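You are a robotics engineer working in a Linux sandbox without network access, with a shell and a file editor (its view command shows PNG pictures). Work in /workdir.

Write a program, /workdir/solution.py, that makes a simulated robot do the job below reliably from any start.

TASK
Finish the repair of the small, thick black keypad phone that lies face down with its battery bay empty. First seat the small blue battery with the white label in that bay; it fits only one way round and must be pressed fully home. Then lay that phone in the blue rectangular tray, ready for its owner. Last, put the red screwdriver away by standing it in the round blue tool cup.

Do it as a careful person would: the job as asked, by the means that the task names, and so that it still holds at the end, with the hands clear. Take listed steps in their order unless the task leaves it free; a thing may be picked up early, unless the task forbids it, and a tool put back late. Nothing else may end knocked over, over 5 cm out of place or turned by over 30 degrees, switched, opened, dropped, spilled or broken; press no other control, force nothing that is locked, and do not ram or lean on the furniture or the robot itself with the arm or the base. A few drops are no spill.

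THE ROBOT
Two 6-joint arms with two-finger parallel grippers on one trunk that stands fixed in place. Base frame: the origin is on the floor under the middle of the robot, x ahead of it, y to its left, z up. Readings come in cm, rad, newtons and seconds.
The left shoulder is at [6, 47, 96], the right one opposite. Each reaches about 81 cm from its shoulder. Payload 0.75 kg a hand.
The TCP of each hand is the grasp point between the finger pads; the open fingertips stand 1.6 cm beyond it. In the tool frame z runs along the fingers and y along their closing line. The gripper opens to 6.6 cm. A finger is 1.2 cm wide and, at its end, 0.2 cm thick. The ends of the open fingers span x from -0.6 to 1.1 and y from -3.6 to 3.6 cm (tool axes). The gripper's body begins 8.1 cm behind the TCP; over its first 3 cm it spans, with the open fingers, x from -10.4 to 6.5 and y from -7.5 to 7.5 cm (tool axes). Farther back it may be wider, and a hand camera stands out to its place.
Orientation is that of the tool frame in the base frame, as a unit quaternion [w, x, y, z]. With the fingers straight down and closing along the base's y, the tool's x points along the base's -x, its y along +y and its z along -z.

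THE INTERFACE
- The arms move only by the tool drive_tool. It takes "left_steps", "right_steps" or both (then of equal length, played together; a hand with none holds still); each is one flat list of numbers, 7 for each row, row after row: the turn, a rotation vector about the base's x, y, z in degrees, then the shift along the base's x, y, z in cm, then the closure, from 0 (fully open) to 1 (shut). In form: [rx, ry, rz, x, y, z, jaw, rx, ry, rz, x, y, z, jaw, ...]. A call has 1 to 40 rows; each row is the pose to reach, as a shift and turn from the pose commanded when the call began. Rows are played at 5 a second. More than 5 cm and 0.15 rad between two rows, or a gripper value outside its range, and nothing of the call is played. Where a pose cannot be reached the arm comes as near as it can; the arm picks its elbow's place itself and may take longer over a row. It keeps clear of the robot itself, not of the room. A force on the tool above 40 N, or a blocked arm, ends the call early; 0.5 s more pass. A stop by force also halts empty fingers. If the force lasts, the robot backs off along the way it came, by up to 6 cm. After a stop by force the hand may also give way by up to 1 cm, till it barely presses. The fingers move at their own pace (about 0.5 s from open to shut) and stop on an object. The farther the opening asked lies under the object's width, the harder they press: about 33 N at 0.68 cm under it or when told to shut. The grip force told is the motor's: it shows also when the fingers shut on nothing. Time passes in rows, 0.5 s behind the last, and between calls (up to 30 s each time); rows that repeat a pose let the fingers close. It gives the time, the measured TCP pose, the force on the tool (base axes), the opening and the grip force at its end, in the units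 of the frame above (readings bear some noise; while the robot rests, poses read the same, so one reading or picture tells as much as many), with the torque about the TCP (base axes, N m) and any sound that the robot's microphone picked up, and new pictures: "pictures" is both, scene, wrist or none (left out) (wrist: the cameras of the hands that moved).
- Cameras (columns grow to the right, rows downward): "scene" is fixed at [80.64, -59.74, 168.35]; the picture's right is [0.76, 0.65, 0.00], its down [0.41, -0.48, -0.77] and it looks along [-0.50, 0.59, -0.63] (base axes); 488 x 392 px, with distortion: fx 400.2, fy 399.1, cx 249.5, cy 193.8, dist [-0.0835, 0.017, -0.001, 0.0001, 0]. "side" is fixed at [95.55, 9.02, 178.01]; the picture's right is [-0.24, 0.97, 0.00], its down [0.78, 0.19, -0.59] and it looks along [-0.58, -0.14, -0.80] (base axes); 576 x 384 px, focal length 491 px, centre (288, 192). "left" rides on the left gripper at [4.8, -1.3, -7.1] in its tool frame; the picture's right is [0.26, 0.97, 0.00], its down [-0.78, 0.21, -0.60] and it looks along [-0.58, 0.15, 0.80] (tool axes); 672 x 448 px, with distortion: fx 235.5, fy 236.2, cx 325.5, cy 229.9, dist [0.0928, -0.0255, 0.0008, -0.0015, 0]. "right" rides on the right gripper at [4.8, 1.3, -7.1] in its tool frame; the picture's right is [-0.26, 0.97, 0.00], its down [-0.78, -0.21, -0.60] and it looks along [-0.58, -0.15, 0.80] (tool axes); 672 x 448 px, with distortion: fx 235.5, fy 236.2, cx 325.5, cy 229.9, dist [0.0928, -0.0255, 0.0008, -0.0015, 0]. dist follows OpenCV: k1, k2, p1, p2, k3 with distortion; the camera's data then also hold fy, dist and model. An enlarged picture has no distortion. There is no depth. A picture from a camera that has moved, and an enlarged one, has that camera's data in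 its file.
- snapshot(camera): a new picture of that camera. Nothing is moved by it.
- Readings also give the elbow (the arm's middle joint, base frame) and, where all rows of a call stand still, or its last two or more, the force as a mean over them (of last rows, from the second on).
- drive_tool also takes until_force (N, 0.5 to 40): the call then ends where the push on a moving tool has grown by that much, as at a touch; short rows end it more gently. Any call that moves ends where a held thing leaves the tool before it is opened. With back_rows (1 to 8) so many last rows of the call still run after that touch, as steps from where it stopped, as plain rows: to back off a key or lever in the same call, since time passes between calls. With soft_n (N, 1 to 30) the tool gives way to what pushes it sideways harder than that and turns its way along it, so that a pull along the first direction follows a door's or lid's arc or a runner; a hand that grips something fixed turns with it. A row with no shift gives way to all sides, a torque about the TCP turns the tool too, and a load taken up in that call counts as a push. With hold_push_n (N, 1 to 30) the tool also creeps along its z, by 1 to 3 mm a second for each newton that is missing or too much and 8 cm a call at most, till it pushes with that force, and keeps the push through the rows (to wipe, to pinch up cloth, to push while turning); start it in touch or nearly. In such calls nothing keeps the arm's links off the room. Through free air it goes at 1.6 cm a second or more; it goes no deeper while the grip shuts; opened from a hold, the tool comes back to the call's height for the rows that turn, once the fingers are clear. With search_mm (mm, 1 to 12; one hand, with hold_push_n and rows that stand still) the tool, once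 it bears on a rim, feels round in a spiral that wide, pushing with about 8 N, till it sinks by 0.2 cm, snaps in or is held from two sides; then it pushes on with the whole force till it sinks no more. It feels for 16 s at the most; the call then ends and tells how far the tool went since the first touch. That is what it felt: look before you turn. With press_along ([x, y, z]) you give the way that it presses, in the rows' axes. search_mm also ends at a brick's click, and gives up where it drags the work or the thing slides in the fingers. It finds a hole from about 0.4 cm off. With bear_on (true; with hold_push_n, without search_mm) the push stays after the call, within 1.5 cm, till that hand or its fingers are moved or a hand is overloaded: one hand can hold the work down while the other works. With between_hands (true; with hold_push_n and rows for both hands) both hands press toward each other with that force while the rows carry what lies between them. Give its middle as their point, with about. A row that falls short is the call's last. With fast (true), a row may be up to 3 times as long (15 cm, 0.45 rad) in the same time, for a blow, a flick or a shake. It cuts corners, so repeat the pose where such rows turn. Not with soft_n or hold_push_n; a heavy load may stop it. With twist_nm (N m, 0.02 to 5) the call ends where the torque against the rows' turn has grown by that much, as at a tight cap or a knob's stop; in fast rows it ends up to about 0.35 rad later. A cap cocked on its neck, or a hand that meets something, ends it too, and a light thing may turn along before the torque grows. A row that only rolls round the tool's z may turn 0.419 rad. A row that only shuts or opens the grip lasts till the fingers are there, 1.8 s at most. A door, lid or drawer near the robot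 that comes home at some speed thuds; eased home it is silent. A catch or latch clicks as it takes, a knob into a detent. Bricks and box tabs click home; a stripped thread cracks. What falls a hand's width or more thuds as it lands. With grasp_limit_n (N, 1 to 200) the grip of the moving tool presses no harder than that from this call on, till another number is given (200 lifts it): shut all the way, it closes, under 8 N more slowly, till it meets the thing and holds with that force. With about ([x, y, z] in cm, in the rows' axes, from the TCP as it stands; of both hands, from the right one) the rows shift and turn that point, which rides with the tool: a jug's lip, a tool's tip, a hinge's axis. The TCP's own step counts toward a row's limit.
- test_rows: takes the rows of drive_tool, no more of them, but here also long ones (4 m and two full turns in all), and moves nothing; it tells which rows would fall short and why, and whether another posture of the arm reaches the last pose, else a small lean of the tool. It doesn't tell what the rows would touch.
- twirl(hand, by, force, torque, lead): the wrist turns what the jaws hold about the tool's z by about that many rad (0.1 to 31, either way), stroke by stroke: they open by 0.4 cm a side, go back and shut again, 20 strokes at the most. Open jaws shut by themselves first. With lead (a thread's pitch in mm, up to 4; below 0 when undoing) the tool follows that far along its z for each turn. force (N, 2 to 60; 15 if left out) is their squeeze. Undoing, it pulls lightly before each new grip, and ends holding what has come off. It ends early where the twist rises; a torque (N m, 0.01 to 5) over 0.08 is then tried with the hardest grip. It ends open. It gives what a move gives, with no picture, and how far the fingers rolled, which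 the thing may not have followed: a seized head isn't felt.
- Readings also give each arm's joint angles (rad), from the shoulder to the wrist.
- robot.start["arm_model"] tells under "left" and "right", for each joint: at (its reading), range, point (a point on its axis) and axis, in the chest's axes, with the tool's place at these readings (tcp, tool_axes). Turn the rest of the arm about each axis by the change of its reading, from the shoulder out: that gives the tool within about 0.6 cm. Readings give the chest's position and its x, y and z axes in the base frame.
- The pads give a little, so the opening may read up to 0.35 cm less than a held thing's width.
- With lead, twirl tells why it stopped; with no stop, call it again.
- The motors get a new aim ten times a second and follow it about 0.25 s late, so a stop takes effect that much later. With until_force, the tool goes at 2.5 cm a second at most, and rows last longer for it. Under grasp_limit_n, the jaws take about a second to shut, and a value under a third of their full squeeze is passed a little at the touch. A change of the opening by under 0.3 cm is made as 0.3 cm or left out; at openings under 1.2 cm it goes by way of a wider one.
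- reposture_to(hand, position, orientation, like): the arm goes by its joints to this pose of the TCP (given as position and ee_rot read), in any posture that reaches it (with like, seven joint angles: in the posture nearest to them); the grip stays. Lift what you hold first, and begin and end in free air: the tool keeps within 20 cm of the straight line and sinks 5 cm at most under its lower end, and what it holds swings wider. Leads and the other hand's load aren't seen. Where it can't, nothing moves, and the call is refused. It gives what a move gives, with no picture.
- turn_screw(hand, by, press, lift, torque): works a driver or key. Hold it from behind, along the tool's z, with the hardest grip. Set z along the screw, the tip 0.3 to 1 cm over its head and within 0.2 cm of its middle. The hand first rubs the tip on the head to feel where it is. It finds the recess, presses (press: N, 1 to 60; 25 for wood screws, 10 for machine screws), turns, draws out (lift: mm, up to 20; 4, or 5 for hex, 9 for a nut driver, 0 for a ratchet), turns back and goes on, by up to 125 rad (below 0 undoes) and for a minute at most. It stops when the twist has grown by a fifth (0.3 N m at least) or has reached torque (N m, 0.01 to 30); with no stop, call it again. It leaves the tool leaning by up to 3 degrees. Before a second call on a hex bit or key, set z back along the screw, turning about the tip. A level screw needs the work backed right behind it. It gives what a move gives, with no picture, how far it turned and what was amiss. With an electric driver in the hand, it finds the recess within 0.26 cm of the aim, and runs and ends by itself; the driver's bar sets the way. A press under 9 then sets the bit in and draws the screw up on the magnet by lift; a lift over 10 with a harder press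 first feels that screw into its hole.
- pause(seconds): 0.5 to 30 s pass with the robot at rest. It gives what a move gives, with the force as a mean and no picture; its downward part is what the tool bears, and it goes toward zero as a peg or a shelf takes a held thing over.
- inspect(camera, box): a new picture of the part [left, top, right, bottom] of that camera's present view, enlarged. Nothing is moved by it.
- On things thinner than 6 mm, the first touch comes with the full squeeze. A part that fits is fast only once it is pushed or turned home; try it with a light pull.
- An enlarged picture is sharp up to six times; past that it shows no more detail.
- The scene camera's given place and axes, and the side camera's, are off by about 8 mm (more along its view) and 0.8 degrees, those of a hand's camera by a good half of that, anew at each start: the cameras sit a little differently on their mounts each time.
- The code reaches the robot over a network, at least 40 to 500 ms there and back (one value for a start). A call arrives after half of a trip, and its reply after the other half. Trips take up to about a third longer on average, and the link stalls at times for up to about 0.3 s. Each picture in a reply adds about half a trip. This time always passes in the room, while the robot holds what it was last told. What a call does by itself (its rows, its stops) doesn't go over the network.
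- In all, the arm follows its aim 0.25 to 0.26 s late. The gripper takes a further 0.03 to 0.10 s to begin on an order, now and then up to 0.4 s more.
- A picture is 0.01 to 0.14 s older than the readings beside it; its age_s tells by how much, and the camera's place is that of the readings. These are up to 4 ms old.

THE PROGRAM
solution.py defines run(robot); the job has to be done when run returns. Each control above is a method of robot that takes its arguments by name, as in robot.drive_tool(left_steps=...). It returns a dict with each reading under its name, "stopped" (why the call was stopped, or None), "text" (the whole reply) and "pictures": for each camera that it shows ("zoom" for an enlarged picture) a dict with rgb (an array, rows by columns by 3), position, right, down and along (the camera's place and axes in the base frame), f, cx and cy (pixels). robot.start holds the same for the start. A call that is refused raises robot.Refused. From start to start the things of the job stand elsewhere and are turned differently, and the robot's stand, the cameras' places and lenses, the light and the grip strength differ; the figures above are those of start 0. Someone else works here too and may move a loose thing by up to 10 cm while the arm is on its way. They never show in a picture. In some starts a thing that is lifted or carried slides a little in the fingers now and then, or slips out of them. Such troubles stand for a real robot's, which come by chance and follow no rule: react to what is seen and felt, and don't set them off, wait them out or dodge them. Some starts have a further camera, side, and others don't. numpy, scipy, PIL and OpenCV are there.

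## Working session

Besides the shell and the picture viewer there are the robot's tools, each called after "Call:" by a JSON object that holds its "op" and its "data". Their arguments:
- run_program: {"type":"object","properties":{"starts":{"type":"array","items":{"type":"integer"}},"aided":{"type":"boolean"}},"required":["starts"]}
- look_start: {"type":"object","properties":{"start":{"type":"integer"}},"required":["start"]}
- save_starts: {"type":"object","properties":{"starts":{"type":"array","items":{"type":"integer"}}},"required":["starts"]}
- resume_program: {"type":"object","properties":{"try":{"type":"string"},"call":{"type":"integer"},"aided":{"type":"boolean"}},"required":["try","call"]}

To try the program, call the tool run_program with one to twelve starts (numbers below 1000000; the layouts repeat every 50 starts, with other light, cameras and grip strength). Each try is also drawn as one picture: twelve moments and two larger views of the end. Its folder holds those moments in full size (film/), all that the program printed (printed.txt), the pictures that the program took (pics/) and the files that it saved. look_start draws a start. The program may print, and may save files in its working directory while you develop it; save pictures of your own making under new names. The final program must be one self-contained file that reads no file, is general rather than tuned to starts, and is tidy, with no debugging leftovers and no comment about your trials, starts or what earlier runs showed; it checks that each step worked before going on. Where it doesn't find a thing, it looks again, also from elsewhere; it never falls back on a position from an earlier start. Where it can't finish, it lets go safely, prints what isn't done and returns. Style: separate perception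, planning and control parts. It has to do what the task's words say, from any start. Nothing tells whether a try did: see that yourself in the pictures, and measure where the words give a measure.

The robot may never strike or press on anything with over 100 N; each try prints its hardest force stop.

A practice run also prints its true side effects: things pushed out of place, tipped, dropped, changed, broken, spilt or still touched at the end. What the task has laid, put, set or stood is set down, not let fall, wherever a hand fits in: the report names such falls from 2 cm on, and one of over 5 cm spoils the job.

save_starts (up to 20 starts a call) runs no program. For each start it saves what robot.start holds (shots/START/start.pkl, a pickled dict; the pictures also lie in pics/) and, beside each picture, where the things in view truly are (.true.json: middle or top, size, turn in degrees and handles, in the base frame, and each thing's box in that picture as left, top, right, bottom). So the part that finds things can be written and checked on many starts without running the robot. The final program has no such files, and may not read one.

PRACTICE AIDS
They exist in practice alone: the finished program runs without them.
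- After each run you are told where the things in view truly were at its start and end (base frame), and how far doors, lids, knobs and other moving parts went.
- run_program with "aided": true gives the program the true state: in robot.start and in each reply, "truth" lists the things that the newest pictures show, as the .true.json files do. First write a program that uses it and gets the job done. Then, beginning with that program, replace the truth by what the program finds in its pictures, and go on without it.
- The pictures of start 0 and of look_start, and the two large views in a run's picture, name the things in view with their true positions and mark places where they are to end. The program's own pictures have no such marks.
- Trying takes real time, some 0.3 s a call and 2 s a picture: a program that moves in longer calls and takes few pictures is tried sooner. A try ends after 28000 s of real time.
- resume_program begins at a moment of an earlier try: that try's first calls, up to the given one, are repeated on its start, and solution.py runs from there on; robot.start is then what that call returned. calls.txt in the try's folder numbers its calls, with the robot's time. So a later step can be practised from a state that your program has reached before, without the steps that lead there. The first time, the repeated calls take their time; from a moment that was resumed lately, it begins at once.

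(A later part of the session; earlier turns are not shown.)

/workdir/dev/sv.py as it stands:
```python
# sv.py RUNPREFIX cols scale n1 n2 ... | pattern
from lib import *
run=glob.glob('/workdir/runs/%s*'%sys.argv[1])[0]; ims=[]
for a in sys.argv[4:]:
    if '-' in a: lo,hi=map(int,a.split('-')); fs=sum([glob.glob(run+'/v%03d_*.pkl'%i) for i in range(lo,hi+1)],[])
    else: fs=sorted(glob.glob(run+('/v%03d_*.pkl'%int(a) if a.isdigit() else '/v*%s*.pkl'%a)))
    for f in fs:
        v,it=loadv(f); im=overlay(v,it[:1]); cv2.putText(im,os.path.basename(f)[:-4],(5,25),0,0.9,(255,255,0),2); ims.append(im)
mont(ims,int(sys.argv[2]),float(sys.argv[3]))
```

```bash
cd /workdir; cat src/p1_geometry.py src/p3_planning.py
```

```text
"""Seat the battery in the keypad phone, lay the phone in the tray, stand the screwdriver in the cup.

Lengths are in cm, angles in rad, poses are 4 x 4 matrices. The parts of the program:
geometry, perception (shapes fitted to pictures), planning (kinematics, clearance,
grasps), control (the arms) and the job itself.
"""
import itertools
from dataclasses import dataclass

import cv2
import numpy as np
from scipy import fft, ndimage
from scipy.spatial import ConvexHull
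from scipy.spatial.transform import Rotation

COUNTER_Z = 90.0
COUNTER_FRONT = 29.0


# ---------------------------------------------------------------- geometry

def pose_of(rotation=np.eye(3), position=(0, 0, 0)):
    pose = np.eye(4)
    pose[:3, :3] = rotation
    pose[:3, 3] = position
    return pose


def shift(x=0.0, y=0.0, z=0.0):
    return pose_of(position=(x, y, z))


def turn(axis, angle):
    """The pose that turns by an angle about the axis 'x', 'y' or 'z'."""
    i, j = {"x": (1, 2), "y": (2, 0), "z": (0, 1)}[axis]
    pose = np.eye(4)
    pose[i, i] = pose[j, j] = np.cos(angle)
    pose[j, i] = np.sin(angle)
    pose[i, j] = -np.sin(angle)
    return pose


def flat_pose(x, y, yaw=0.0):
    """The pose of a thing that lies flat on the counter."""
    return shift(x, y, COUNTER_Z) @ turn("z", yaw)


def inverse(pose):
    return pose_of(pose[:3, :3].T, -pose[:3, :3].T @ pose[:3, 3])


def apply(pose, points):
    return np.asarray(points, float) @ pose[:3, :3].T + pose[:3, 3]


def rotation_vector(pose):
    return Rotation.from_matrix(pose[:3, :3]).as_rotvec()


def rotation_by(vector):
    return Rotation.from_rotvec(vector).as_matrix()


def yaw_of(pose):
    return np.arctan2(pose[1, 0], pose[0, 0])


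def tilt_of(pose):
    return np.arccos(np.clip(pose[2, 2], -1, 1))


def gap(a, b):
    """The distance and the angle between two poses."""
    return np.linalg.norm(a[:3, 3] - b[:3, 3]), np.linalg.norm(rotation_vector(inverse(a) @ b))


def apart(a, b):
    """The distance between two poses as seen from above."""
    return np.linalg.norm((a - b)[:2, 3])


def turned(a, b):
    """The angle between two poses as seen from above."""
    return (yaw_of(a) - yaw_of(b) + np.pi) % (2 * np.pi) - np.pi


def blend(a, b, share):
    rotation = a[:3, :3] @ rotation_by(share * rotation_vector(inverse(a) @ b))
    return pose_of(rotation, (1 - share) * a[:3, 3] + share * b[:3, 3])


def unit(vectors):
    return vectors / (np.linalg.norm(vectors, axis=-1, keepdims=True) + 1e-12)




# ---------------------------------------------------------------- planning: arm and hand

class Kinematics:
    """An arm as waist, shoulder, elbow and a spherical wrist (roll, pitch, roll)."""
    easy = np.array([(-1.9, -0.5, 0.9, -1.6, 0.5, -2.45), (1.9, 1.5, 2.1, 1.6, 1.7, 2.45)])
    margin = np.array([(0.5, 0.5, 0.26, 1.0, 0.3, 0.4), (0.5, 0.3, 0.3, 1.0, 0.3, 0.4)])

    def __init__(self, start, side):
        model = start["arm_model"][side]
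        points = np.array(model["point"])
        self.shoulder = points[1] + start["chest position"]
        self.upper = np.linalg.norm(points[3] - points[1])
        self.fore = np.linalg.norm(points[5] - points[3])
        self.hand = np.linalg.norm(model["tcp"] - points[5])

    def forward(self, joints):
        waist, lean, bend, twist, pitch, roll = joints
        elbow = shift(*self.shoulder) @ turn("z", waist) @ turn("y", lean) @ shift(z=self.upper)
        wrist = elbow @ turn("y", bend) @ shift(z=self.fore)
        return wrist @ turn("z", twist) @ turn("y", pitch) @ turn("z", roll) @ shift(z=self.hand)

    def joints(self, poses, least_bend=0.0):
        """The joints for a pose or an array of poses; where they are too far, the arm points at them."""
        wrist = poses[..., :3, 3] - self.hand * poses[..., :3, 2] - self.shoulder
        x, y, z = np.moveaxis(wrist, -1, 0)
        cosine = (x * x + y * y + z * z - self.upper ** 2 - self.fore ** 2) / (2 * self.upper * self.fore)
        bend = np.arccos(np.clip(cosine, -1, np.cos(least_bend)))
        waist = np.arctan2(y, x)
        lean = np.arctan2(np.hypot(x, y), z) - np.arctan2(self.fore * np.sin(bend), self.upper + self.fore * np.cos(bend))
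        slope = lean + bend
        across = np.stack([-np.sin(waist), np.cos(waist), 0 * waist], -1)
        along = np.stack([np.cos(waist) * np.sin(slope), np.sin(waist) * np.sin(slope), np.cos(slope)], -1)
        rest = np.stack([np.cross(across, along), across, along], -2) @ poses[..., :3, :3]
        return np.stack([waist, lean, bend, np.arctan2(rest[..., 1, 2], rest[..., 0, 2]),
                         np.arccos(np.clip(rest[..., 2, 2], -1, 1)), np.arctan2(rest[..., 2, 1], -rest[..., 2, 0])], -1)

    def strain(self, poses, slack=1.0):
        """0 for easy poses, about 1 near a limit, infinite beyond `slack` times the margin."""
        joints = self.joints(poses)
        excess = np.maximum(np.maximum((self.easy[0] - joints) / self.margin[0], (joints - self.easy[1]) / self.margin[1]), 0)
        return np.where(excess.max(-1) > slack, np.inf, np.sum(excess ** 2, -1))


FULL_OPENING = 6.6
FINGERTIP = np.array([0.43, 0.0, 1.6])
FINGER_SECTIONS = np.array([(1.6, -0.15, 1.0, 0.2), (-3.3, -1.5, 2.2, 2.1), (-5.0, -2.85, 2.85, 2.5), (-7.0, -2.1, 2.1, 2.6)])
HAND_PARTS = [box(np.linspace(-2.1, 2.1, 3), np.linspace(-7.6, 7.6, 9), (-7.2, -10)),
              box(np.linspace(2, 6.5, 3), np.linspace(-2.6, 2.6, 3), (-6.8, -9.4)),
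              box(np.linspace(-11, -4, 4), np.linspace(-2.8, 2.8, 3), (-9.4, -14)),
              box((-4, 4), (-3.5, 3.5), (-13, -17, -21, -24))]
HAND_BODY = np.vstack(HAND_PARTS)


def finger_points(opening, side, depths):
    """The corners of a finger's cross-sections at these values of the tool's z."""
    z, *columns = FINGER_SECTIONS[::-1].T
    sections = zip(depths, *(np.interp(depths, z, column) for column in columns))
    return np.vstack([box((low, high), side * (opening / 2 + np.array([0, thickness])), [depth])
                      for depth, low, high, thickness in sections])


def finger_hulls(opening):
    return [finger_points(opening, side, depths) for side in (-1, 1) for depths in ((1.6, -3.3), (-3.3, -5.0), (-5.0, -7.0))]


def outline_points(shape):
    """Points on the faces of a shape's bounding box, in its own frame."""
    low, high = shape.corners.min(0), shape.corners.max(0)
    return box(*(np.linspace(a, b, int((b - a) / 1.1) + 2) for a, b in zip(low, high)))


@dataclass
class Hand:
    """What a hand carries through the room: its opening, a held shape and that shape's pose in the tool frame."""
    opening: float = FULL_OPENING
    load: Shape = None
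    grip: np.ndarray = None

    def tips(self):
        """Points of the fingers and the load."""
        points = [finger_points(self.opening, side, np.linspace(1.6, -7, 15)) for side in (-1, 1)]
        return np.vstack(points + ([apply(self.grip, outline_points(self.load))] if self.load else []))

    def hulls(self):
        return finger_hulls(self.opening) + ([apply(self.grip, self.load.corners)] if self.load else [])


# ---------------------------------------------------------------- planning: clearance and routes

class Ground:
    """The part of the counter that is known to be there and free: where the things lay at first, and in front of that."""

    def __init__(self, things):
        points = np.vstack([apply(pose, shape.corners)[:, :2] for shape, pose in things.items() if shape is not CUP])
        self.low, self.high = np.minimum(points.min(0), (COUNTER_FRONT, np.inf)), points.max(0)
        self.sides = ConvexHull([*points, self.low, (self.low[0], self.high[1])]).equations

    def outside(self, points):
        """How far points are outside of it; below 0 within."""
        return (points[..., :2] @ self.sides[:, :2].T + self.sides[:, 2]).max(-1)


def distance_to(shape, points, hollow):
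    """How far points, given in a shape's frame, are from it; 0 within."""
    extent = np.abs(shape.corners).max(0)
    dx, dy = np.moveaxis(np.abs(points[..., :2]) - extent[:2] + shape.rounding, -1, 0)
    outside = np.hypot(np.maximum(dx, 0), np.maximum(dy, 0)) + np.minimum(np.maximum(dx, dy), 0) - shape.rounding
    inside = -outside - (shape.wall if hollow else np.inf)
    return np.hypot(np.maximum(np.maximum(outside, inside), 0), np.maximum(points[..., 2] - extent[2], 0))


def carried(poses, points):
    """Points of the tool frame as they lie for each of several tool poses."""
    return points @ np.swapaxes(poses[..., :3, :3], -1, -2) + poses[..., None, :3, 3]


def clearance(poses, hand, things, hollow=True):
    """For each tool pose the room around the hand. Its body needs more room, and stays over low clutter."""
    tips, body = carried(poses, hand.tips()), carried(poses, HAND_BODY)
    room = body[..., 2].min(-1) - COUNTER_Z - 2.0
    for shape, pose in things.items():
        local = inverse(pose)
        room = np.minimum(room, distance_to(shape, apply(local, tips), hollow).min(-1))
        room = np.minimum(room, distance_to(shape, apply(local, body), False).min(-1) - 0.7)
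    return room


def height_of(poses, hand):
    return carried(poses, hand.tips())[..., 2].min(-1) - COUNTER_Z


def between(a, b, count):
    return [a + (b - a) * share for share in np.linspace(0, 1, count + 1)[1:]]


def route(kinematics, start, goal, hand, things):
    """The corners of the lowest clear way between two tool poses, or None. Between them the joints move evenly."""
    def poses_at(points):
        return np.array([kinematics.forward(point) for point in points])

    def room(poses):
        return np.minimum(clearance(poses, hand, things), height_of(poses, hand))

    distance, angle = gap(start, goal)
    length = distance + 10 * angle
    joints = np.linspace(kinematics.joints(start), kinematics.joints(goal), 2 + int(angle / 0.5) * bool(hand.load))
    stations = poses_at(joints)
    heights, radii = height_of(stations, hand), np.linalg.norm(stations[:, :2, 3] - kinematics.shoulder[:2], axis=1)
    needed = min(0.6 + 0.06 * length, 2.0)
    allowed = np.minimum(room(stations[[0, -1]]), needed) - 0.15
    limits = (allowed[0], max(allowed.min(), 0.05) if length < 7 else needed - 0.15, max(allowed[1], 0.05))
    for height in (-np.inf if length < 7 else 2.5, 3.5, 5, 7, 9, 11, 14, 18, 23):
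        raised = joints - np.outer(np.maximum(height - heights, 0) / radii, (0, 1, 0, 0, 0, 0))
        across = [point for a, b in zip(raised, raised[1:]) for point in between(a, b, int(length / (len(raised) - 1)) + 4)]
        legs = (between(joints[0], raised[0], 6), across, between(raised[-1], joints[-1], 6))
        if all(room(poses_at(leg)).min() >= limit for leg, limit in zip(legs, limits)):
            return [*poses_at(raised), goal]
    return None


def dipped(tool):
    """A tool pose pitched down, if need be, so far that its camera sees what stands ahead on the counter."""
    pitch = max(np.arcsin(tool[2, 2]) + 0.2, 0)
    return pose_of(rotation_by(pitch * unit(np.cross((0, 0, 1), tool[:3, 2]))) @ tool[:3, :3], tool[:3, 3])


def viewpoint(arm, shown, work, things, ground, doubt, lowest):
    """A tool pose near `work`, turned like it and at least `lowest` higher, that shows some shapes at their poses well.

    The greater the doubt about their place, the more a full view counts against the way to go.
    A load is kept low and over the counter.
    """
    eye, span = arm.eye(), 1.0 + 0.5 * min(doubt, 2.0) + max(np.ptp(shape.corners[:, 2]) for shape in shown) / 8
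    offsets = box(np.arange(-8, 9) * span, np.arange(-8, 9) * span, lowest + np.array([0, 0.8, 2, 3.5, 5.5, 8]) * span)
    poses = np.tile(work, (len(offsets), 1, 1))
    poses[:, :3, 3] += offsets

    def shares(shape, pose, error):
        edges = shape.edges(apply(inverse(pose) @ shift(z=lowest) @ work, eye.eye))
        points = apply(pose, edges[:, :3] + error) - offsets[:, None]
        return share_seen(edges, eye.shows(eye.project(apply(inverse(work), points)), 8))

    share = np.mean([np.min([shares(shape, pose, error) for shape, pose in shown.items()], 0)
                     for error in ((doubt, 0, 0), (-doubt, 0, 0), (0, doubt, 0), (0, -doubt, 0))], 0)
    costs = np.linalg.norm(offsets * (1, 1, 2.0 if arm.hand.load else 0.6), axis=1) + 0.3 * arm.strain(poses, 1.4)
    costs += 200 * np.maximum(min(0.27 + 0.2 * doubt, 0.8) - share, 0) - (10 + 20 * doubt) * np.sqrt(np.minimum(share, 0.9))
    if arm.hand.load:
        middle = (work @ arm.hand.grip)[:3, 3]
        costs[ground.outside(middle + offsets) > max(ground.outside(middle), -3.0)] = np.inf
    for index in np.argsort(costs)[:600]:
        high_enough = np.hypot(*offsets[index, :2]) < 4 or height_of(poses[index], arm.hand) > 2.2
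        if np.isfinite(costs[index]) and high_enough and clearance(poses[index], arm.hand, things, False) > 0.3 + 0.6 * doubt:
            return poses[index]
    return None


# ---------------------------------------------------------------- planning: holds, goals and detours

@dataclass
class Handling:
    """How a thing is gripped: its width, the opening to come with, where along it, and how low the fingertips go.

    The first of the places and depths are the best; with the fingertips over `shallowest` a thing is not carried off.
    The tilt costs are for raising and for lowering the camera's side, which lets a long load fill the picture.
    The last cost is for a blind hold.
    """
    width: float
    opening: float
    places: tuple
    depths: tuple
    shallowest: float
    tilt_costs: tuple
    blind_cost: float = 0.0


PHONE_HANDLING = Handling(5.2, FULL_OPENING, (-0.2, -1.5, -3.0, -4.2), (0.3, 0.5, 0.7), 0.95, (1.5, 11.0))
HANDLING = {BATTERY: Handling(3.9, 5.2, (0.0, -1.3, 1.3, -2.4, 2.4), (0.1, 0.19, 0.28), 0.7, (5.0, 5.0)),
            PHONE: PHONE_HANDLING, LOADED_PHONE: PHONE_HANDLING,
            SCREWDRIVER: Handling(0.9, 2.4, (-3.8, -4.4, -2.8, -1.3, 0.0, 1.4, 2.7), (-0.45, -0.3), 0.3, (0.5, 0.5), 1.5)}


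def hold_at(y, depth, yaw, tilt):
    """A tool pose in a thing's frame, with the fingertips' lower corner at a depth. The camera's side goes down by `tilt`."""
    return shift(0, y, depth + 0.55 * abs(np.sin(tilt))) @ turn("z", yaw) @ turn("y", np.pi - tilt) @ shift(*-FINGERTIP)


def is_blind(holds):
    """Whether a hold has the thing's +y end behind the fingers, as the hand's camera sees it."""
    return holds[..., 1, 0] < 0


def holds_of(shape, places=None, depths=None, rolls=(0.0, 0.2, -0.2)):
    """The ways to grip a thing across, at so many of its places and depths, and what each costs."""
    handling, holds, costs = HANDLING[shape], [], []
    for y, depth, roll, yaw, tilt in itertools.product(handling.places[:places], handling.depths[:depths], rolls,
                                                       (np.pi / 2, -np.pi / 2), np.radians(np.arange(-30, 40, 6))):
        middle = shift(z=depth + 0.6 * abs(roll))
        holds.append(middle @ turn("y", roll) @ hold_at(y, 0, yaw, tilt))
        costs.append(0.5 * abs(y - handling.places[0]) + handling.tilt_costs[int(tilt > 0)] * tilt ** 2
                     + 10 * abs(roll) + 8 * (depth - handling.depths[0]) + handling.blind_cost * is_blind(holds[-1]))
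    return np.array(holds), np.array(costs)


@dataclass
class Destination:
    """Where a thing may go: poses in the frame of a base (None: the room), their costs, and the way down to them."""
    base: Shape
    poses: np.ndarray
    costs: np.ndarray
    rise: float

    def goals(self, things):
        return things[self.base] @ self.poses if self.base else self.poses


def standing_in_cup():
    """On its tip and leaning a little toward a near part of the rim, so that the tip does not skid when it is let go."""
    choices = list(itertools.product(np.radians(np.arange(0, 360, 12)), np.radians((-14, -8, 8, 14, 20)), (0.1, 0.8)))
    upright = turn("z", np.pi / 2) @ turn("x", -np.pi / 2) @ shift(y=-SCREWDRIVER.tip)
    poses = [turn("z", heading) @ shift(2.0 * np.sign(lean) - 8 * np.tan(lean), 0, CUP.floor + drop) @ turn("y", lean) @ upright
             for heading, lean, drop in choices]
    return Destination(CUP, np.array(poses), np.array([8 * abs(lean) + drop - 0.7 for _, lean, drop in choices]), 9.2)


def on_counter(pose):
    return Destination(None, pose[None], np.zeros(1), 2.5)


IN_BAY = Destination(PHONE, PHONE.seat[None], np.zeros(1), 2.5)
IN_TRAY = Destination(TRAY, np.array([shift(z=TRAY.floor) @ turn("z", yaw) for yaw in (0, np.pi)]), np.zeros(2), 4.3)
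IN_CUP = standing_in_cup()
DESTINATIONS = {BATTERY: IN_BAY, PHONE: IN_TRAY, LOADED_PHONE: IN_TRAY, SCREWDRIVER: IN_CUP}


@dataclass
class Transfer:
    """A thing's way in one grip: the tool's pose in its frame, and its last pose in the frame of the destination's base."""
    arm: object
    hold: np.ndarray
    goal: np.ndarray
    cost: float


def reach_costs(arm, poses, holds, rise, slack=1.0):
    """The cost of being at a thing and over it, for each of its poses (rows) and each hold (columns)."""
    tools = poses[:, None] @ holds
    return arm.strain(tools, slack) + 0.5 * arm.strain(shift(z=rise) @ tools, max(slack, 1.3))


def crowding(tools, hand, things, least, up=np.array([0, 0, 1])):
    """The cost of little room for tool poses and the way down to them."""
    room = np.min([clearance(shift(*rise * up) @ tools, hand, things) for rise in (0, 1.5, 4)], 0)
    return np.where(room < least, np.inf, 0.8 / np.maximum(room, 0.1))


def without(things, *shapes):
    return {shape: pose for shape, pose in things.items() if shape not in shapes}


def lies_flat(shape, pose):
    return abs(pose[2, 3] - COUNTER_Z - shape.rest_height) < 1e-3 and tilt_of(pose) < 1e-3


def near(points, things, distance):
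    """The things that are, seen from above, at most so far from some of these points."""
    return [shape for shape, pose in things.items()
            if distance_to(shape, apply(inverse(pose), points * (1, 1, 0)), False).min() <= distance]


def supports_of(shape, pose, things):
    """The things that a thing at this pose lies on, lies in or leans against."""
    if lies_flat(shape, pose) or not shape.may_lean:
        return []
    points = apply(pose, outline_points(shape) * (0.7 if tilt_of(pose) < 0.13 else 1.1))
    return near(points, without(things, shape, BATTERY, SCREWDRIVER), 0.0)


def riders_of(shape, things):
    return [other for other, pose in things.items() if shape in supports_of(other, pose, things)]


def neighbours_of(shape, things):
    return near(apply(things[shape], outline_points(shape)), without(things, shape), 2.5)


def is_stuck(shape, things):
    """Whether a thing has to be dragged free before a grip: there is no room for one, or a thin thing leans."""
    pose = things[shape]
    leans = tilt_of(pose) > 0.13 and apply(pose, shape.corners)[:, 2].min() < COUNTER_Z + 0.45
    return shape is BATTERY and leans or not len(grips_of(shape, things)[0])


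def grips_of(shape, things):
    """The holds for picking a thing up where it lies, and their costs. One that doesn't lie flat takes any that fits."""
    pose, hand = things[shape], Hand(HANDLING[shape].opening)
    if not lies_flat(shape, pose):
        (holds, costs), least = holds_of(shape), 0.04
    elif shape is SCREWDRIVER:
        (holds, costs), least = holds_of(shape, depths=1), 0.15
    else:
        (holds, costs), least = holds_of(shape, 3, 1, [0.0]), 0.3
    costs = costs + crowding(pose @ holds, hand, without(things, shape), least, pose[:3, 2])
    usable = np.isfinite(costs) & (height_of(pose @ holds, hand) > -0.15)
    return holds[usable], costs[usable]


def plan_transfer(arms, shape, destination, things, former=None):
    """The cheapest way to bring a thing to a destination in one grip, or None.

    A held thing keeps its grip, and holds like that of a former plan are preferred. What goes into the cup has to be in sight.
    """
    handling, plans = HANDLING[shape], []
    holder = [arm for arm in arms if arm.hand.load is shape]
    holds, grip_costs = (inverse(holder[0].hand.grip)[None], np.zeros(1)) if holder else grips_of(shape, things)
    if destination is IN_CUP:
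        grip_costs = np.where(is_blind(holds), np.inf, grip_costs)
    if former:
        grip_costs = grip_costs + [2 * gap(hold, former.hold)[1] for hold in holds]
    for arm in holder or arms:
        if holder:
            first, costs = arm.pose[None], grip_costs
        else:
            first = things[shape] @ holds
            costs = grip_costs + reach_costs(arm, things[shape][None], holds, 3.0, 1.2 if former else 1.0)[0]
        goals = destination.goals(things)
        costs = costs + destination.costs[:, None] + reach_costs(arm, goals, holds, destination.rise, 1.35 if holder else 1.2 if former else 1.0)
        costs = costs + 0.05 * np.abs(arm.kinematics.joints(goals[:, None] @ holds) - arm.kinematics.joints(first)).sum(-1)
        order = np.argsort(costs, axis=None)[:600]
        rows, columns = np.unravel_index(order[np.isfinite(costs.flat[order])], costs.shape)
        if len(rows):
            others = without(things, shape, PHONE if destination is IN_BAY else None)
            tools = goals[rows] @ holds[columns]
            totals = costs[rows, columns] + crowding(tools, Hand(handling.width + 0.5), others, 0.05 if holder else 0.2)
            best = np.argmin(totals)
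            plans.append(Transfer(arm, holds[columns[best]], destination.poses[rows[best]], totals[best]))
    return min((plan for plan in plans if np.isfinite(plan.cost)), key=lambda plan: plan.cost, default=None)


def costs_to(arms, shape, things, goals):
    """The rough cost of bringing a thing from where it lies to each of many poses."""
    holds, grip_costs = grips_of(shape, things)
    best = np.inf
    for arm in arms:
        costs = grip_costs + reach_costs(arm, things[shape][None], holds, 3.0)[0]
        few = np.argsort(costs)[:50]
        best = np.minimum(best, (costs[few] + reach_costs(arm, goals, holds[few], 2.5)).min(1, initial=np.inf))
    return best


def costs_from(arms, shape, things, starts):
    """The rough cost of bringing a thing from each of many poses to its destination."""
    destination, (holds, costs) = DESTINATIONS[shape], holds_of(shape, 1, 1, [0.0])
    return np.min([costs + reach_costs(arm, starts, holds, 3.0) + reach_costs(arm, destination.goals(things), holds, destination.rise).min(0)
                   for arm in arms], axis=(0, 2))


def free_spots(shape, things, ground):
    """Flat poses on the ground with room around them, and what each costs."""
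    spots = np.array([flat_pose(x, y, yaw) @ shift(z=shape.rest_height) for x, y, yaw in itertools.product(
        *(np.arange(low, high, 2.0) for low, high in zip(ground.low + 0.6, ground.high)), np.radians(np.arange(0, 360, 15)))])
    spots = spots[(ground.outside(spots[:, :3, 3]) < -2.0) & (ground.outside(carried(spots, box([0], (-6, 6), [0]))).max(-1) < 1.0)]
    outline = outline_points(shape)
    outline = outline[outline[:, 2] == outline[:, 2].min()]
    room = np.full(len(spots), 10.0)
    for other, pose in without(things, shape).items():
        room = np.minimum(room, distance_to(other, apply(inverse(pose), carried(spots, outline)), False).min(-1))
    return spots[room > 2.0], 0.3 * np.maximum(4.0 - room[room > 2.0], 0)


def nearest_spot(arm, things, ground):
    """A free spot near a hand where it can lay its load down, or None."""
    spots, costs = free_spots(arm.hand.load, things, ground)
    tools = spots @ inverse(arm.hand.grip)
    costs = costs + reach_costs(arm, spots, inverse(arm.hand.grip)[None], 2.5, 1.2)[:, 0]
    costs = costs + 0.3 * np.abs(arm.kinematics.joints(tools) - arm.kinematics.joints(arm.pose)) @ (8, 8, 4, 2, 2, 1)
    order = np.argsort(costs)[:300]
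    costs = costs[order] + crowding(tools[order], Hand(), without(things, arm.hand.load), 0.5)
    return spots[order[np.argmin(costs)]] if np.isfinite(costs).any() else None


def plan_touch(arms, pose, yaws, things):
    """An arm and a tool pose, as upright as may be, with the fingertips at a level pose's origin; or None."""
    choices = list(itertools.product(yaws, np.radians(np.arange(-24, 31, 6))))
    holds = np.array([hold_at(0, 0, yaw, tilt) for yaw, tilt in choices])
    tools, plans = pose @ holds, []
    for arm in arms:
        costs = [5 * tilt ** 2 + 0.5 * abs(np.cos(yaw)) + 0.03 * gap(tool, arm.pose)[0] + 0.3 * gap(tool, arm.pose)[1]
                 for (yaw, tilt), tool in zip(choices, tools)]
        costs = costs + reach_costs(arm, pose[None], holds, 3.0, 1.3)[0] + crowding(tools, Hand(1.0), things, 0.3)
        plans.append((costs.min(), arm, tools[np.argmin(costs)]))
    cost, arm, tool = min(plans, key=lambda plan: plan[0])
    return (arm, tool) if np.isfinite(cost) else None


def dragging_spot(shape, pose):
    """Where to put a fingertip on a thing to drag it: on its top, toward its low side if it leans."""
    corners = apply(pose, shape.corners[shape.corners[:, 2] == shape.corners[:, 2].max()])
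    weights = 1 + np.tanh(corners[:, 2].mean() - corners[:, 2]) / 3
    return shift(*np.average(corners, 0, weights)) @ turn("z", yaw_of(pose))


def plan_drag(arm, tool, shape, things, ground):
    """A short, level shift that gives a thing the most room without running it into another."""
    headings, lengths = np.radians(np.arange(0, 360, 15)), np.arange(0, 10.1, 0.5)
    shifts = lengths[:, None] * np.stack([np.cos(headings), np.sin(headings), 0 * headings], -1)[:, None]
    outline = apply(things[shape], outline_points(shape))
    foot = outline[outline[:, 2] < outline[:, 2].min() + 0.3]
    points, room = outline * (1, 1, 0) + shifts[:, :, None], 10.0
    for other, pose in without(things, shape).items():
        inside = other is TRAY and distance_to(other, apply(inverse(pose), foot), False).max() == 0
        room = np.minimum(room, distance_to(other, apply(inverse(pose), points), inside))
    overlap, lack = np.maximum(0.4 - room, 0).mean(-1), np.maximum(3.0 - room, 0)
    tools = np.tile(tool, (*shifts.shape[:2], 1, 1))
    tools[..., :3, 3] += shifts
    costs = lengths + 3 * lack.max(-1) + 8 * lack.mean(-1) + np.minimum(arm.strain(tools, 1.4), 30)
    costs += 3 * np.maximum(ground.outside(things[shape][:3, 3] + shifts) + 3, 0)
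    costs += 50 * (np.logical_or.accumulate(overlap > overlap[:, :1] + 0.005, axis=1) | (lengths < 1.5))
    return shifts[np.unravel_index(np.argmin(costs), costs.shape)]


def onward_cost(arms, shape, things):
    """What the transfers cost that are still to come and that depend on where a thing lies."""
    if shape is PHONE:
        seating, laying = plan_transfer(arms, BATTERY, IN_BAY, things), plan_transfer(arms, PHONE, IN_TRAY, things)
        return (seating.cost if seating else np.inf) + (laying.cost if laying else 8.0)
    plan = plan_transfer(arms, shape, DESTINATIONS[shape], things)
    return plan.cost if plan else np.inf


def plan_detour(arms, shape, things, ground):
    """The best free spot to bring a thing to first, and what the whole then costs."""
    spots, costs = free_spots(shape, things, ground)
    if not len(spots):
        return None, np.inf
    costs = costs + 0.03 * np.linalg.norm((spots - things[shape])[:, :2, 3], axis=1)
    onward = costs_from(arms, shape, things, spots)
    if shape is PHONE:
        onward = np.minimum(onward, 8.0) + costs_to(arms, BATTERY, things, spots @ PHONE.seat)
    rough = costs + costs_to(arms, shape, things, spots) + onward
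    best = (None, np.inf)
    for rank, index in enumerate(np.argsort(rough)[:120]):
        if not np.isfinite(rough[index]) or rank >= 15 and best[0] is not None:
            break
        first = plan_transfer(arms, shape, on_counter(spots[index]), things)
        total = first.cost + costs[index] + onward_cost(arms, shape, {**things, shape: spots[index]}) if first else np.inf
        if total < best[1]:
            best = (spots[index], total)
    return best
```

```bash
cd /workdir; cat src/p4_control.py; cat dev/build.sh dev/tail.py
```

```text
# ---------------------------------------------------------------- control: the arms

class Setback(Exception):
    """Something went wrong that a fresh attempt may put right."""


class Lost(Setback):
    """A thing was not found anywhere."""


class Arm:
    """One arm with its gripper and camera.

    The readings are off by a lean and an offset that change slowly with the posture. They are
    measured against things that lie flat, and `pose` and all targets are free of them.
    """
    play = np.array([2.5, 19, 5, 1, 2, 2]) * 1e-3
    sag = np.array([0, 26, 0, 0, 0, 0]) * 1e-3
    least_bend = 0.5

    def __init__(self, robot, side):
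        self.robot, self.side = robot, side
        self.kinematics = Kinematics(robot.start, side)
        self.lean, self.offset, self.mount = np.eye(3), np.zeros(3), np.eye(4)
        self.hand, self.jaw, self.snap_heard = Hand(), 0.0, False
        self.note(robot.start)
        self.first_picture, self.first_reading = robot.start["pictures"][side], self.reading

    def note(self, reply):
        w, x, y, z = reply[self.side + "_ee_rot"]
        self.reading = pose_of(Rotation.from_quat([x, y, z, w]).as_matrix(), reply[self.side + "_position"])
        self.hand.opening = float(reply[self.side + "_opening"])
        self.bears_on = reply[self.side + "_wrist_force"][2] > 15

    @property
    def pose(self):
        return pose_of(self.lean @ self.reading[:3, :3], self.reading[:3, 3] + self.offset)

    def as_read(self, pose):
        return pose_of(self.lean.T @ pose[:3, :3], pose[:3, 3] - self.offset)

    def strain(self, poses, slack=1.0):
        return self.kinematics.strain(poses, slack)

    def levelled(self, seen, yaw=None):
        """The turn about the tool that makes a pose level, and gives it this yaw if given; and the pose so turned."""
        rotation = rotation_by(unit(np.cross(seen[:3, 2], (0, 0, 1))) * tilt_of(seen))
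        if yaw is not None:
            rotation = rotation_by((0, 0, yaw - yaw_of(rotation @ seen[:3, :3]))) @ rotation
        tool = self.pose[:3, 3]
        return rotation, pose_of(rotation @ seen[:3, :3], tool + rotation @ (seen[:3, 3] - tool))

    def drive(self, readings, **options):
        """Play a row for each of these poses, given as they would be read."""
        base, reply = self.reading, None
        for first in range(0, len(readings), 40):
            chunk = readings[first:first + 40]
            rows = [[*np.degrees(rotation_vector(pose @ inverse(base))), *(pose - base)[:3, 3], self.jaw] for pose in chunk]
            reply = self.robot.drive_tool(**{self.side + "_steps": np.ravel(rows).tolist()}, **options)
            self.note(reply)
            self.snap_heard |= any(sound in reply["text"].partition("heard:")[2] for sound in ("snap", "click"))
            base = chunk[-1]
            if reply["stopped"]:
                break
        return reply

    def rows(self, corners, stride):
        """Poses that lead through the corners, each joint pushed through its play and let off at the end, less the arm's sag."""
        start = joints = self.kinematics.joints(self.reading)
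        points = []
        for corner in corners:
            target = self.kinematics.joints(self.as_read(corner), self.least_bend)
            change = target - joints
            span = max(np.abs(change[:3]) @ (60, 60, 45) + np.abs(change[3:5]).sum() * 20, np.abs(change[5]) * 28)
            if span < 0.02:
                continue
            push = np.clip(change / 0.002, -1, 1) * self.play
            points += [point + push for point in [joints, *between(joints, target, int(span / stride) + 1), target]]
            joints = target
        poses = [self.reading]
        for point in points + [joints]:
            pose = self.kinematics.forward(point - self.sag * (np.sin(point) - np.sin(start)))
            distance, angle = gap(poses[-1], pose)
            count = int(max(distance / 4.8, angle / 0.145)) + 1
            poses += [blend(poses[-1], pose, (step + 1) / count) for step in range(count)]
        return poses[1:]

    def move(self, *corners, stride=4.0):
        reply = self.drive(self.rows(corners, stride))
        if self.hand.load and self.hand.opening < 0.5 * HANDLING[self.hand.load].width:
            raise Setback(f"the {self.hand.load.name} slipped out of the fingers")
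        if reply["stopped"]:
            raise Setback(f"the {self.side} arm was stopped: {reply['stopped']}")

    def slide(self, target, stride=1.5):
        """Move along a straight line."""
        count = int(gap(self.pose, target)[0] / 5) + 1
        self.move(*(blend(self.pose, target, (step + 1) / count) for step in range(count)), stride=stride)

    def settle(self, target, tolerance=0.1):
        """Move straight to a near target, and correct until the reading is within the tolerance or the hand bears on something."""
        for _ in range(4):
            distance, angle = gap(self.pose, target)
            if distance + 4 * angle < tolerance or self.bears_on and target[2, 3] < self.pose[2, 3]:
                break
            self.slide(target)

    def rise(self, height):
        """Move straight up. After a press that takes several goes, since the soft joints unwind first."""
        target = shift(z=height) @ self.pose
        for _ in range(6):
            self.slide(target)
            if target[2, 3] - self.pose[2, 3] < 0.3 + 0.2 * height:
                break

    def travel(self, target, things):
        corners = route(self.kinematics, self.pose, target, self.hand, things)
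        if corners is None:
            raise Setback(f"the {self.side} hand has no clear way")
        self.move(*corners, stride=3.0 if self.hand.load else 4.0)

    def set_opening(self, opening):
        self.jaw = float(np.clip(1 - opening / FULL_OPENING, 0, 1))
        self.drive([self.reading] * 2)

    def press(self, force, way=np.zeros(3)):
        """Press straight down for some seconds, then go along a level way while pressing on."""
        stroke = between(self.reading, shift(*way) @ self.reading, int(np.linalg.norm(way) / 0.4) + 1)
        self.drive([self.reading] * 14 + stroke, hold_push_n=force, press_along=[0, 0, -1])

    def eye(self):
        """The hand's camera in the tool frame, with the fingers and the load marked as hidden."""
        view = View(self.first_picture, self.mount @ inverse(self.first_reading))
        for hull in self.hand.hulls():
            view.hide(hull)
        return view

    def calibrate(self):
        """Find how the camera sits on its mount, from the open fingers before two backgrounds."""
        first = View(self.first_picture, inverse(self.first_reading))
        sighting = find_fingers([first, View(zoom(self.robot, self.side, first, FINGERS.corners, 1.0), inverse(self.reading))])
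        self.mount = inverse(sighting.pose)
        return sighting.support > 0.5

    def view(self, points=None, margin=0.0):
        """A new picture with the fingers marked as hidden, enlarged around some points if these are given."""
        if points is None:
            picture = self.robot.snapshot(camera=self.side)["pictures"][self.side]
        else:
            picture = zoom(self.robot, self.side, self.eye(), apply(inverse(self.pose), points), margin)
        view = View(picture, self.pose @ self.mount @ inverse(self.reading))
        for hull in finger_hulls(self.hand.opening):
            view.hide(apply(self.pose, hull))
        return view


def zoom(robot, camera, view, points, margin):
    """An enlarged picture of what a camera's view shows of some points and a margin around them."""
    pixels, pad = view.project(points), margin * view.scale(points)
    low = np.clip(pixels.min(0) - pad, 0, view.size - 60)
    high = np.clip(pixels.max(0) + pad, low + 60, view.size)
    return robot.inspect(camera=camera, box=[int(value) for value in (*low, *high)])["pictures"]["zoom"]


# ---------------------------------------------------------------- control: looking

class FixedCamera:
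    """A camera in the room. It remembers where it saw things that no hand has touched since.

    Its offset is measured against the first sighting of such a thing by a hand's camera.
    """

    def __init__(self, robot, name, arms):
        self.robot, self.name, self.arms = robot, name, arms
        self.eye = np.array(robot.start["pictures"][name]["position"])
        self.seen, self.offset = {}, None

    def view(self, points=None, margin=0.0):
        """A new picture with the hands marked as hidden, enlarged around some points if these are given."""
        if points is None:
            view = View(self.robot.snapshot(camera=self.name)["pictures"][self.name])
        else:
            view = View(zoom(self.robot, self.name, View(self.robot.start["pictures"][self.name]), points, margin))
        for arm in self.arms:
            for hull in arm.hand.hulls() + HAND_PARTS:
                view.hide(apply(arm.pose, hull), 0.6)
        return view

    def view_of(self, area):
        return self.view(box(area[:2], area[2:], (COUNTER_Z, COUNTER_Z + 4)))

    def grounded(self, shape, pose):
        """A sighting slid along its ray to the counter, since the ray is known better than the distance."""
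        ray = pose[:3, 3] - self.eye
        return shift(*ray * (COUNTER_Z + shape.rest_height - pose[2, 3]) / ray[2]) @ pose

    def corrected(self, pose):
        return pose if self.offset is None else shift(*self.offset) @ pose


class Lookout:
    """Keeps the poses of the things that no hand holds, as the cameras show them."""
    area = (22, 72, -44, 48)
    tiles = ((24, 64, -38, 2), (24, 64, -16, 24), (24, 64, 6, 46))

    def __init__(self, robot, arms):
        self.cameras = [FixedCamera(robot, name, arms) for name in ("side", "scene") if name in robot.start["pictures"]]
        self.things = {}

    def put(self, shape, pose):
        """Note a thing's pose. What lies on the thing goes along."""
        if shape in self.things:
            pose = like(shape, pose, self.things[shape])
            for rider in riders_of(shape, self.things):
                self.things[rider] = pose @ inverse(self.things[shape]) @ self.things[rider]
        self.things[shape] = pose

    def touch(self, shape):
        """Note that a thing may have been shifted or turned."""
        for camera in self.cameras:
            camera.seen.pop(shape, None)

    def take(self, shape):
        """Strike a thing off; gives its pose."""
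        self.touch(shape)
        return self.things.pop(shape)

    def witness(self, shape, pose):
        """The fixed camera that saw a thing at about this pose, or None."""
        return next((camera for camera in self.cameras
                     if shape in camera.seen and not has_moved(shape, pose, camera.corrected(camera.seen[shape]), 4.5)), None)

    def rests(self, shape, pose):
        """Whether a thing seen at this pose lies on the bare counter."""
        if not shape.may_lean or self.witness(shape, pose) and lies_flat(shape, self.things[shape]) and tilt_of(pose) < 0.2:
            return True
        level = abs(pose[2, 3] - COUNTER_Z - shape.rest_height) < 2.3 and tilt_of(pose) < 0.13
        return level and not supports_of(shape, pose, self.things)

    def put_as_seen(self, shape, pose):
        self.put(shape, laid_flat(shape, pose) if self.rests(shape, pose) else pose)

    def look_of(self, shape):
        return PHONE_BACK if shape is PHONE and riders_of(PHONE, self.things) else shape

    def is_masked(self, shape):
        """Whether a thing may not be recognised for what lies on it."""
        return self.look_of(shape) is PHONE_BACK and covers_plate(against_seat(self.things))

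    def spot(self, shape, view, area, enlarged):
        """Search a view for a thing; gives the likely pose that an enlarged picture bears out best, or None."""
        def confirmed(candidates):
            for candidate in candidates:
                if candidate.support > 0.6 * shape.least_support:
                    close = enlarged(apply(candidate.pose, shape.corners), 2.5)
                    sighting = recognise(self.look_of(shape), close, candidate.pose, 2.0)
                    if sighting and in_plain_view(shape, close, sighting):
                        yield sighting

        for lift in (0.0, 1.4, 3.0) if shape.may_lean and shape in self.things else (0.0,):
            sighting = best_of(confirmed(search(self.look_of(shape), view, area, lift)[:2]))
            if sighting:
                return sighting.pose
        return None

    def locate(self, camera, shape, view, area):
        """Search a fixed camera's view for a thing; gives its pose, or None."""
        pose = self.spot(shape, view, area, camera.view)
        if pose is None or supports_of(shape, camera.corrected(pose), self.things):
            return pose
        return camera.grounded(shape, pose)

    def note(self, camera, shape, pose):
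        """Note a fixed camera's sighting."""
        self.touch(shape)
        self.put_as_seen(shape, camera.corrected(pose))
        camera.seen[shape] = pose

    def find(self, shapes):
        """Search the fixed cameras' pictures: where the things last were, whole, and in parts. Gives those not found."""
        missing = list(shapes)
        last = [around(self.things[shape], 14) for shape in shapes if shape in self.things]
        for area, camera in itertools.product((*last, self.area, *self.tiles), self.cameras):
            view = missing and (camera.view() if area is self.area else camera.view_of(area))
            for shape in list(missing):
                pose = self.locate(camera, shape, view, area)
                if pose is not None:
                    self.note(camera, shape, pose)
                    missing.remove(shape)
        return missing

    def watch(self, shape):
        """Look for a thing with the fixed cameras around where it was; gives the camera that sees it, and its pose there."""
        area = around(self.things[shape], 13)
        for camera in sorted(self.cameras, key=lambda camera: shape not in camera.seen):
            pose = self.locate(camera, shape, camera.view_of(area), area)
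            if pose is not None:
                return camera, pose
        return None, None

    def was_moved(self, shape):
        """Whether a fixed camera shows a thing at another place than before; that place is noted."""
        camera, pose = self.watch(shape)
        moved = camera and (has_moved(shape, pose, camera.seen[shape], 1.5) if shape in camera.seen
                            else has_moved(shape, camera.corrected(pose), self.things[shape], 4.5))
        if moved:
            self.note(camera, shape, pose)
        return bool(moved)

    def sighting(self, arm, shape, doubt):
        """A hand camera's sighting of a thing, or None. The hand's lean makes the doubt grow with the distance."""
        guess = self.things[shape]
        doubt *= max(np.linalg.norm((arm.pose @ arm.eye().pose - guess)[:3, 3]) / 13, 1)
        return recognise(self.look_of(shape), self.covered(arm.view(apply(guess, shape.corners), doubt + 0.4), arm, shape), guess, doubt)

    def look(self, arm, shape, doubt):
        """Sight a thing with a hand's camera where it is expected; tells whether it was seen."""
        sighting = self.sighting(arm, shape, doubt)
        if sighting:
            self.accept(arm, shape, sighting.pose)
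        return sighting is not None

    def glance(self, arm, shape, doubt):
        """Sight a thing on the side, if enough of it shows, and learn nothing else from it."""
        sighting = self.sighting(arm, shape, doubt)
        if sighting and sighting.seen > 0.45:
            self.put_as_seen(shape, sighting.pose)

    def look_around(self, arm, shape, area):
        """Search all of a hand camera's picture for a thing; tells whether it was seen."""
        def view(*part):
            return self.covered(arm.view(*part), arm, None)

        pose = self.spot(shape, view(), area, view)
        if pose is not None:
            self.accept(arm, shape, pose)
        return pose is not None

    def covered(self, view, arm, shape):
        """The view with what the hand's load covers marked as hidden, and what lies on the thing."""
        if arm.hand.load:
            view.hide(apply(arm.pose @ arm.hand.grip, arm.hand.load.corners))
        for rider in riders_of(shape, self.things):
            view.hide(apply(self.things[rider], rider.corners))
        return view

    def measure_grip(self, arm):
        """Measure how the load lies in the hand; tells whether it was seen."""
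        load, expected = arm.hand.load, arm.pose @ arm.hand.grip
        pivot = apply(inverse(arm.hand.grip), FINGERTIP) * (0, 1, 0)
        sighting = recognise_held(load, arm.view(apply(expected, load.corners), 1.5), expected, pivot)
        if sighting:
            arm.hand.grip = inverse(arm.pose) @ sighting.pose
        return sighting is not None

    def accept(self, arm, shape, seen):
        """Note a hand camera's sighting, and learn from it the errors of the arm and of the fixed camera."""
        camera = self.witness(shape, seen)
        if self.rests(shape, seen):
            rotation, level = arm.levelled(seen, yaw_of(like(shape, camera.seen[shape], seen)) if camera else None)
            seen = laid_flat(shape, level)
            arm.lean, arm.offset = rotation @ arm.lean, arm.offset + (seen - level)[:3, 3]
        self.put(shape, seen)
        if camera and camera.offset is None:
            camera.offset = (seen - camera.seen[shape])[:3, 3] * (1, 1, 0)
            for other in without(camera.seen, shape):
                self.things[other] = camera.corrected(self.things[other])
#!/bin/sh
# usage: build.sh [extra dev files]
cd /workdir; cat src/p*.py "$@" > solution.py; python -m py_compile solution.py


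import pickle, time, sys, traceback
np.set_printoptions(suppress=True,precision=2,linewidth=170)
LOG=open('log.txt','w'); CLK=[0.0,0]; TRUTH={}
def log(*a): print('%3d %6.1f'%(CLK[1],CLK[0]),*a,file=LOG,flush=True)
NAMES={'battery':'blue battery','phone':'keypad phone','phone with its battery':'keypad phone','tray':'blue parts tray','cup':'blue tool cup','screwdriver':'red screwdriver'}
def P6(p): return np.r_[p[:3,3],np.degrees(rotation_vector(p))]
def terr(shape,p):
    t=TRUTH.get(NAMES[shape.name])
    if not t: return ''
    return 'TRUE err (%.1f %.1f %.1f) foot %.1f'%(p[0,3]-t['centre'][0],p[1,3]-t['centre'][1],(np.degrees(yaw_of(p))-t['yaw']+180)%360-180,t['foot_top_z'][0])
COUNT=[0]
def keep(view,items,tag):
    COUNT[0]+=1; n='v%03d_%s'%(COUNT[0],tag)
    pickle.dump((cv2.imencode('.png',np.uint8(view.rgb))[1],{k:(v if k!='hidden' else cv2.imencode('.png',v)[1]) for k,v in view.__dict__.items() if k not in('rgb','_images')},[(type(s).__name__,p) for s,p in items],dict(TRUTH)),open(n+'.pkl','wb'))
    return n
class Spy:
    def __init__(s,robot): s.robot=robot; s.start=robot.start; s.Refused=robot.Refused; TRUTH.update({t['name']:t for t in robot.start.get('truth',[])})
    def __getattr__(s,n):
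        def f(**kw):
            CLK[1]+=1
            r=getattr(s.robot,n)(**kw); CLK[0]=r.get('clock',CLK[0])
            TRUTH.update({t['name']:t for t in r.get('truth',[])})
            if r.get('stopped'): log('STOPPED',r['stopped'])
            if 'heard:' in r['text']: log('HEARD',r['text'].partition('heard:')[2].split('\n')[0])
            for side in ('left','right'):
                f=r.get(side+'_wrist_force')
                if f is not None and side+'_steps' in kw and abs(f[2])>11: log('FORCE',side,f)
            return r
        return f
def wrap(owner,name,after):
    f=globals()[name] if owner is None else getattr(owner,name)
    def g(*a,**k):
        r=f(*a,**k); after(r,*a,**k); return r
    if owner is None: globals()[name]=g
    else: setattr(owner,name,g)
def _rec(r,shape,view,guess,doubt):
    n=keep(view,[(shape,r.pose if r else guess),(shape,guess)],type(shape).__name__[:6]+('' if r else '_FAIL'))
    log(n,'doubt',doubt,*(('sup %.2f seen %.2f'%(r.support,r.seen),'delta',P6(inverse(guess)@r.pose),terr(shape,r.pose)) if r else ()))
wrap(None,'recognise',_rec)
def _held(r,shape,view,guess,pivot):
    n=keep(view,[(shape,r.pose if r else guess),(shape,guess)],'held'+('' if r else '_FAIL'))
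    log(n,*(('sup %.2f seen %.2f'%(r.support,r.seen),'delta',P6(inverse(guess)@r.pose)) if r else ()))
wrap(None,'recognise_held',_held)
wrap(None,'find_fingers',lambda r,v:log('fingers %.2f'%r.support,P6(r.pose)))
wrap(None,'red_in_cup',lambda r,v,c:log(keep(v,[(CUP,c)],'red'),'red',r))
wrap(None,'viewpoint',lambda r,arm,shown,work,*a:log('  viewpoint',[s.name[:7] for s in shown],None if r is None else (r-work)[:3,3]))
wrap(None,'plan_detour',lambda r,*a:log('detour',None if r[0] is None else P6(r[0]),r[1]))
wrap(Lookout,'accept',lambda r,l,arm,*a:log('  lean',arm.side,np.degrees(Rotation.from_matrix(arm.lean).as_rotvec()),'dz %.2f'%arm.offset[2]))
wrap(Arm,'settle',lambda r,arm,t,*a:log('  settle',(arm.pose-t)[:3,3],'%.1f'%np.degrees(gap(arm.pose,t)[1]),'h %.2f'%height_of(arm.pose,arm.hand)))
wrap(Arm,'travel',lambda r,arm,t,*a:log('  travel',arm.side,t[:3,3],'err',(arm.pose-t)[:3,3],'%.1f'%np.degrees(gap(arm.pose,t)[1]),'q',arm.kinematics.joints(arm.reading)))
wrap(Arm,'set_opening',lambda r,arm,o:log('  GRIP',arm.hand.opening) if o==0 else None)
wrap(Arm,'press',lambda r,arm,f,*a:log('PRESS',f,arm.snap_heard,'h %.2f'%height_of(arm.pose,arm.hand)))
wrap(Arm,'slide',lambda r,arm,t,*a:log('    slide',(arm.pose-t)[:3,3],'%.1f'%np.degrees(gap(arm.pose,t)[1])))
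wrap(None,'in_bay',lambda r,o:log('BAY',r,P6(o)))
wrap(None,'in_tray',lambda r,t:log('TRAY',r,P6(inverse(t[TRAY])@t[LOADED_PHONE])))
wrap(Lookout,'was_moved',lambda r,l,s:log('  watch',[s.name] if r else []))
wrap(None,'plan_drag',lambda r,arm,tool,shape,things,g:log('DRAG',shape.name,r,P6(things[shape]),'tilt %.0f'%np.degrees(tilt_of(things[shape]))))
wrap(Worker,'let_go',lambda r,*a:log('LET GO'))
wrap(Worker,'plan',lambda r,w,shape,*a:log('PLAN',shape.name,r.arm.side,'cost %.1f'%r.cost,'y %.1f tilt %.0f roll %.0f'%(apply(r.hold,FINGERTIP)[1],-np.degrees(np.arcsin(r.hold[2,0])),np.degrees(np.arcsin(r.hold[2,1]))),'cam %+d'%np.sign(r.hold[1,0]),'goal tilt %.0f'%np.degrees(np.arccos(-(r.goal@r.hold)[2,2]))))
_print=print
def print(*a,**k):
    if not k:
        log('>>>',*a)
        if a[0]!='setback:': _print(*a)
    else: _print(*a,**k)
_run=run
def run(robot):
    try: _run(Spy(robot))
    except Exception: log(traceback.format_exc()); raise
```

```bash
cd /workdir/dev; python sv.py 030_start156 3 0.6 21 23 24 25
```

```text
(no output)
```

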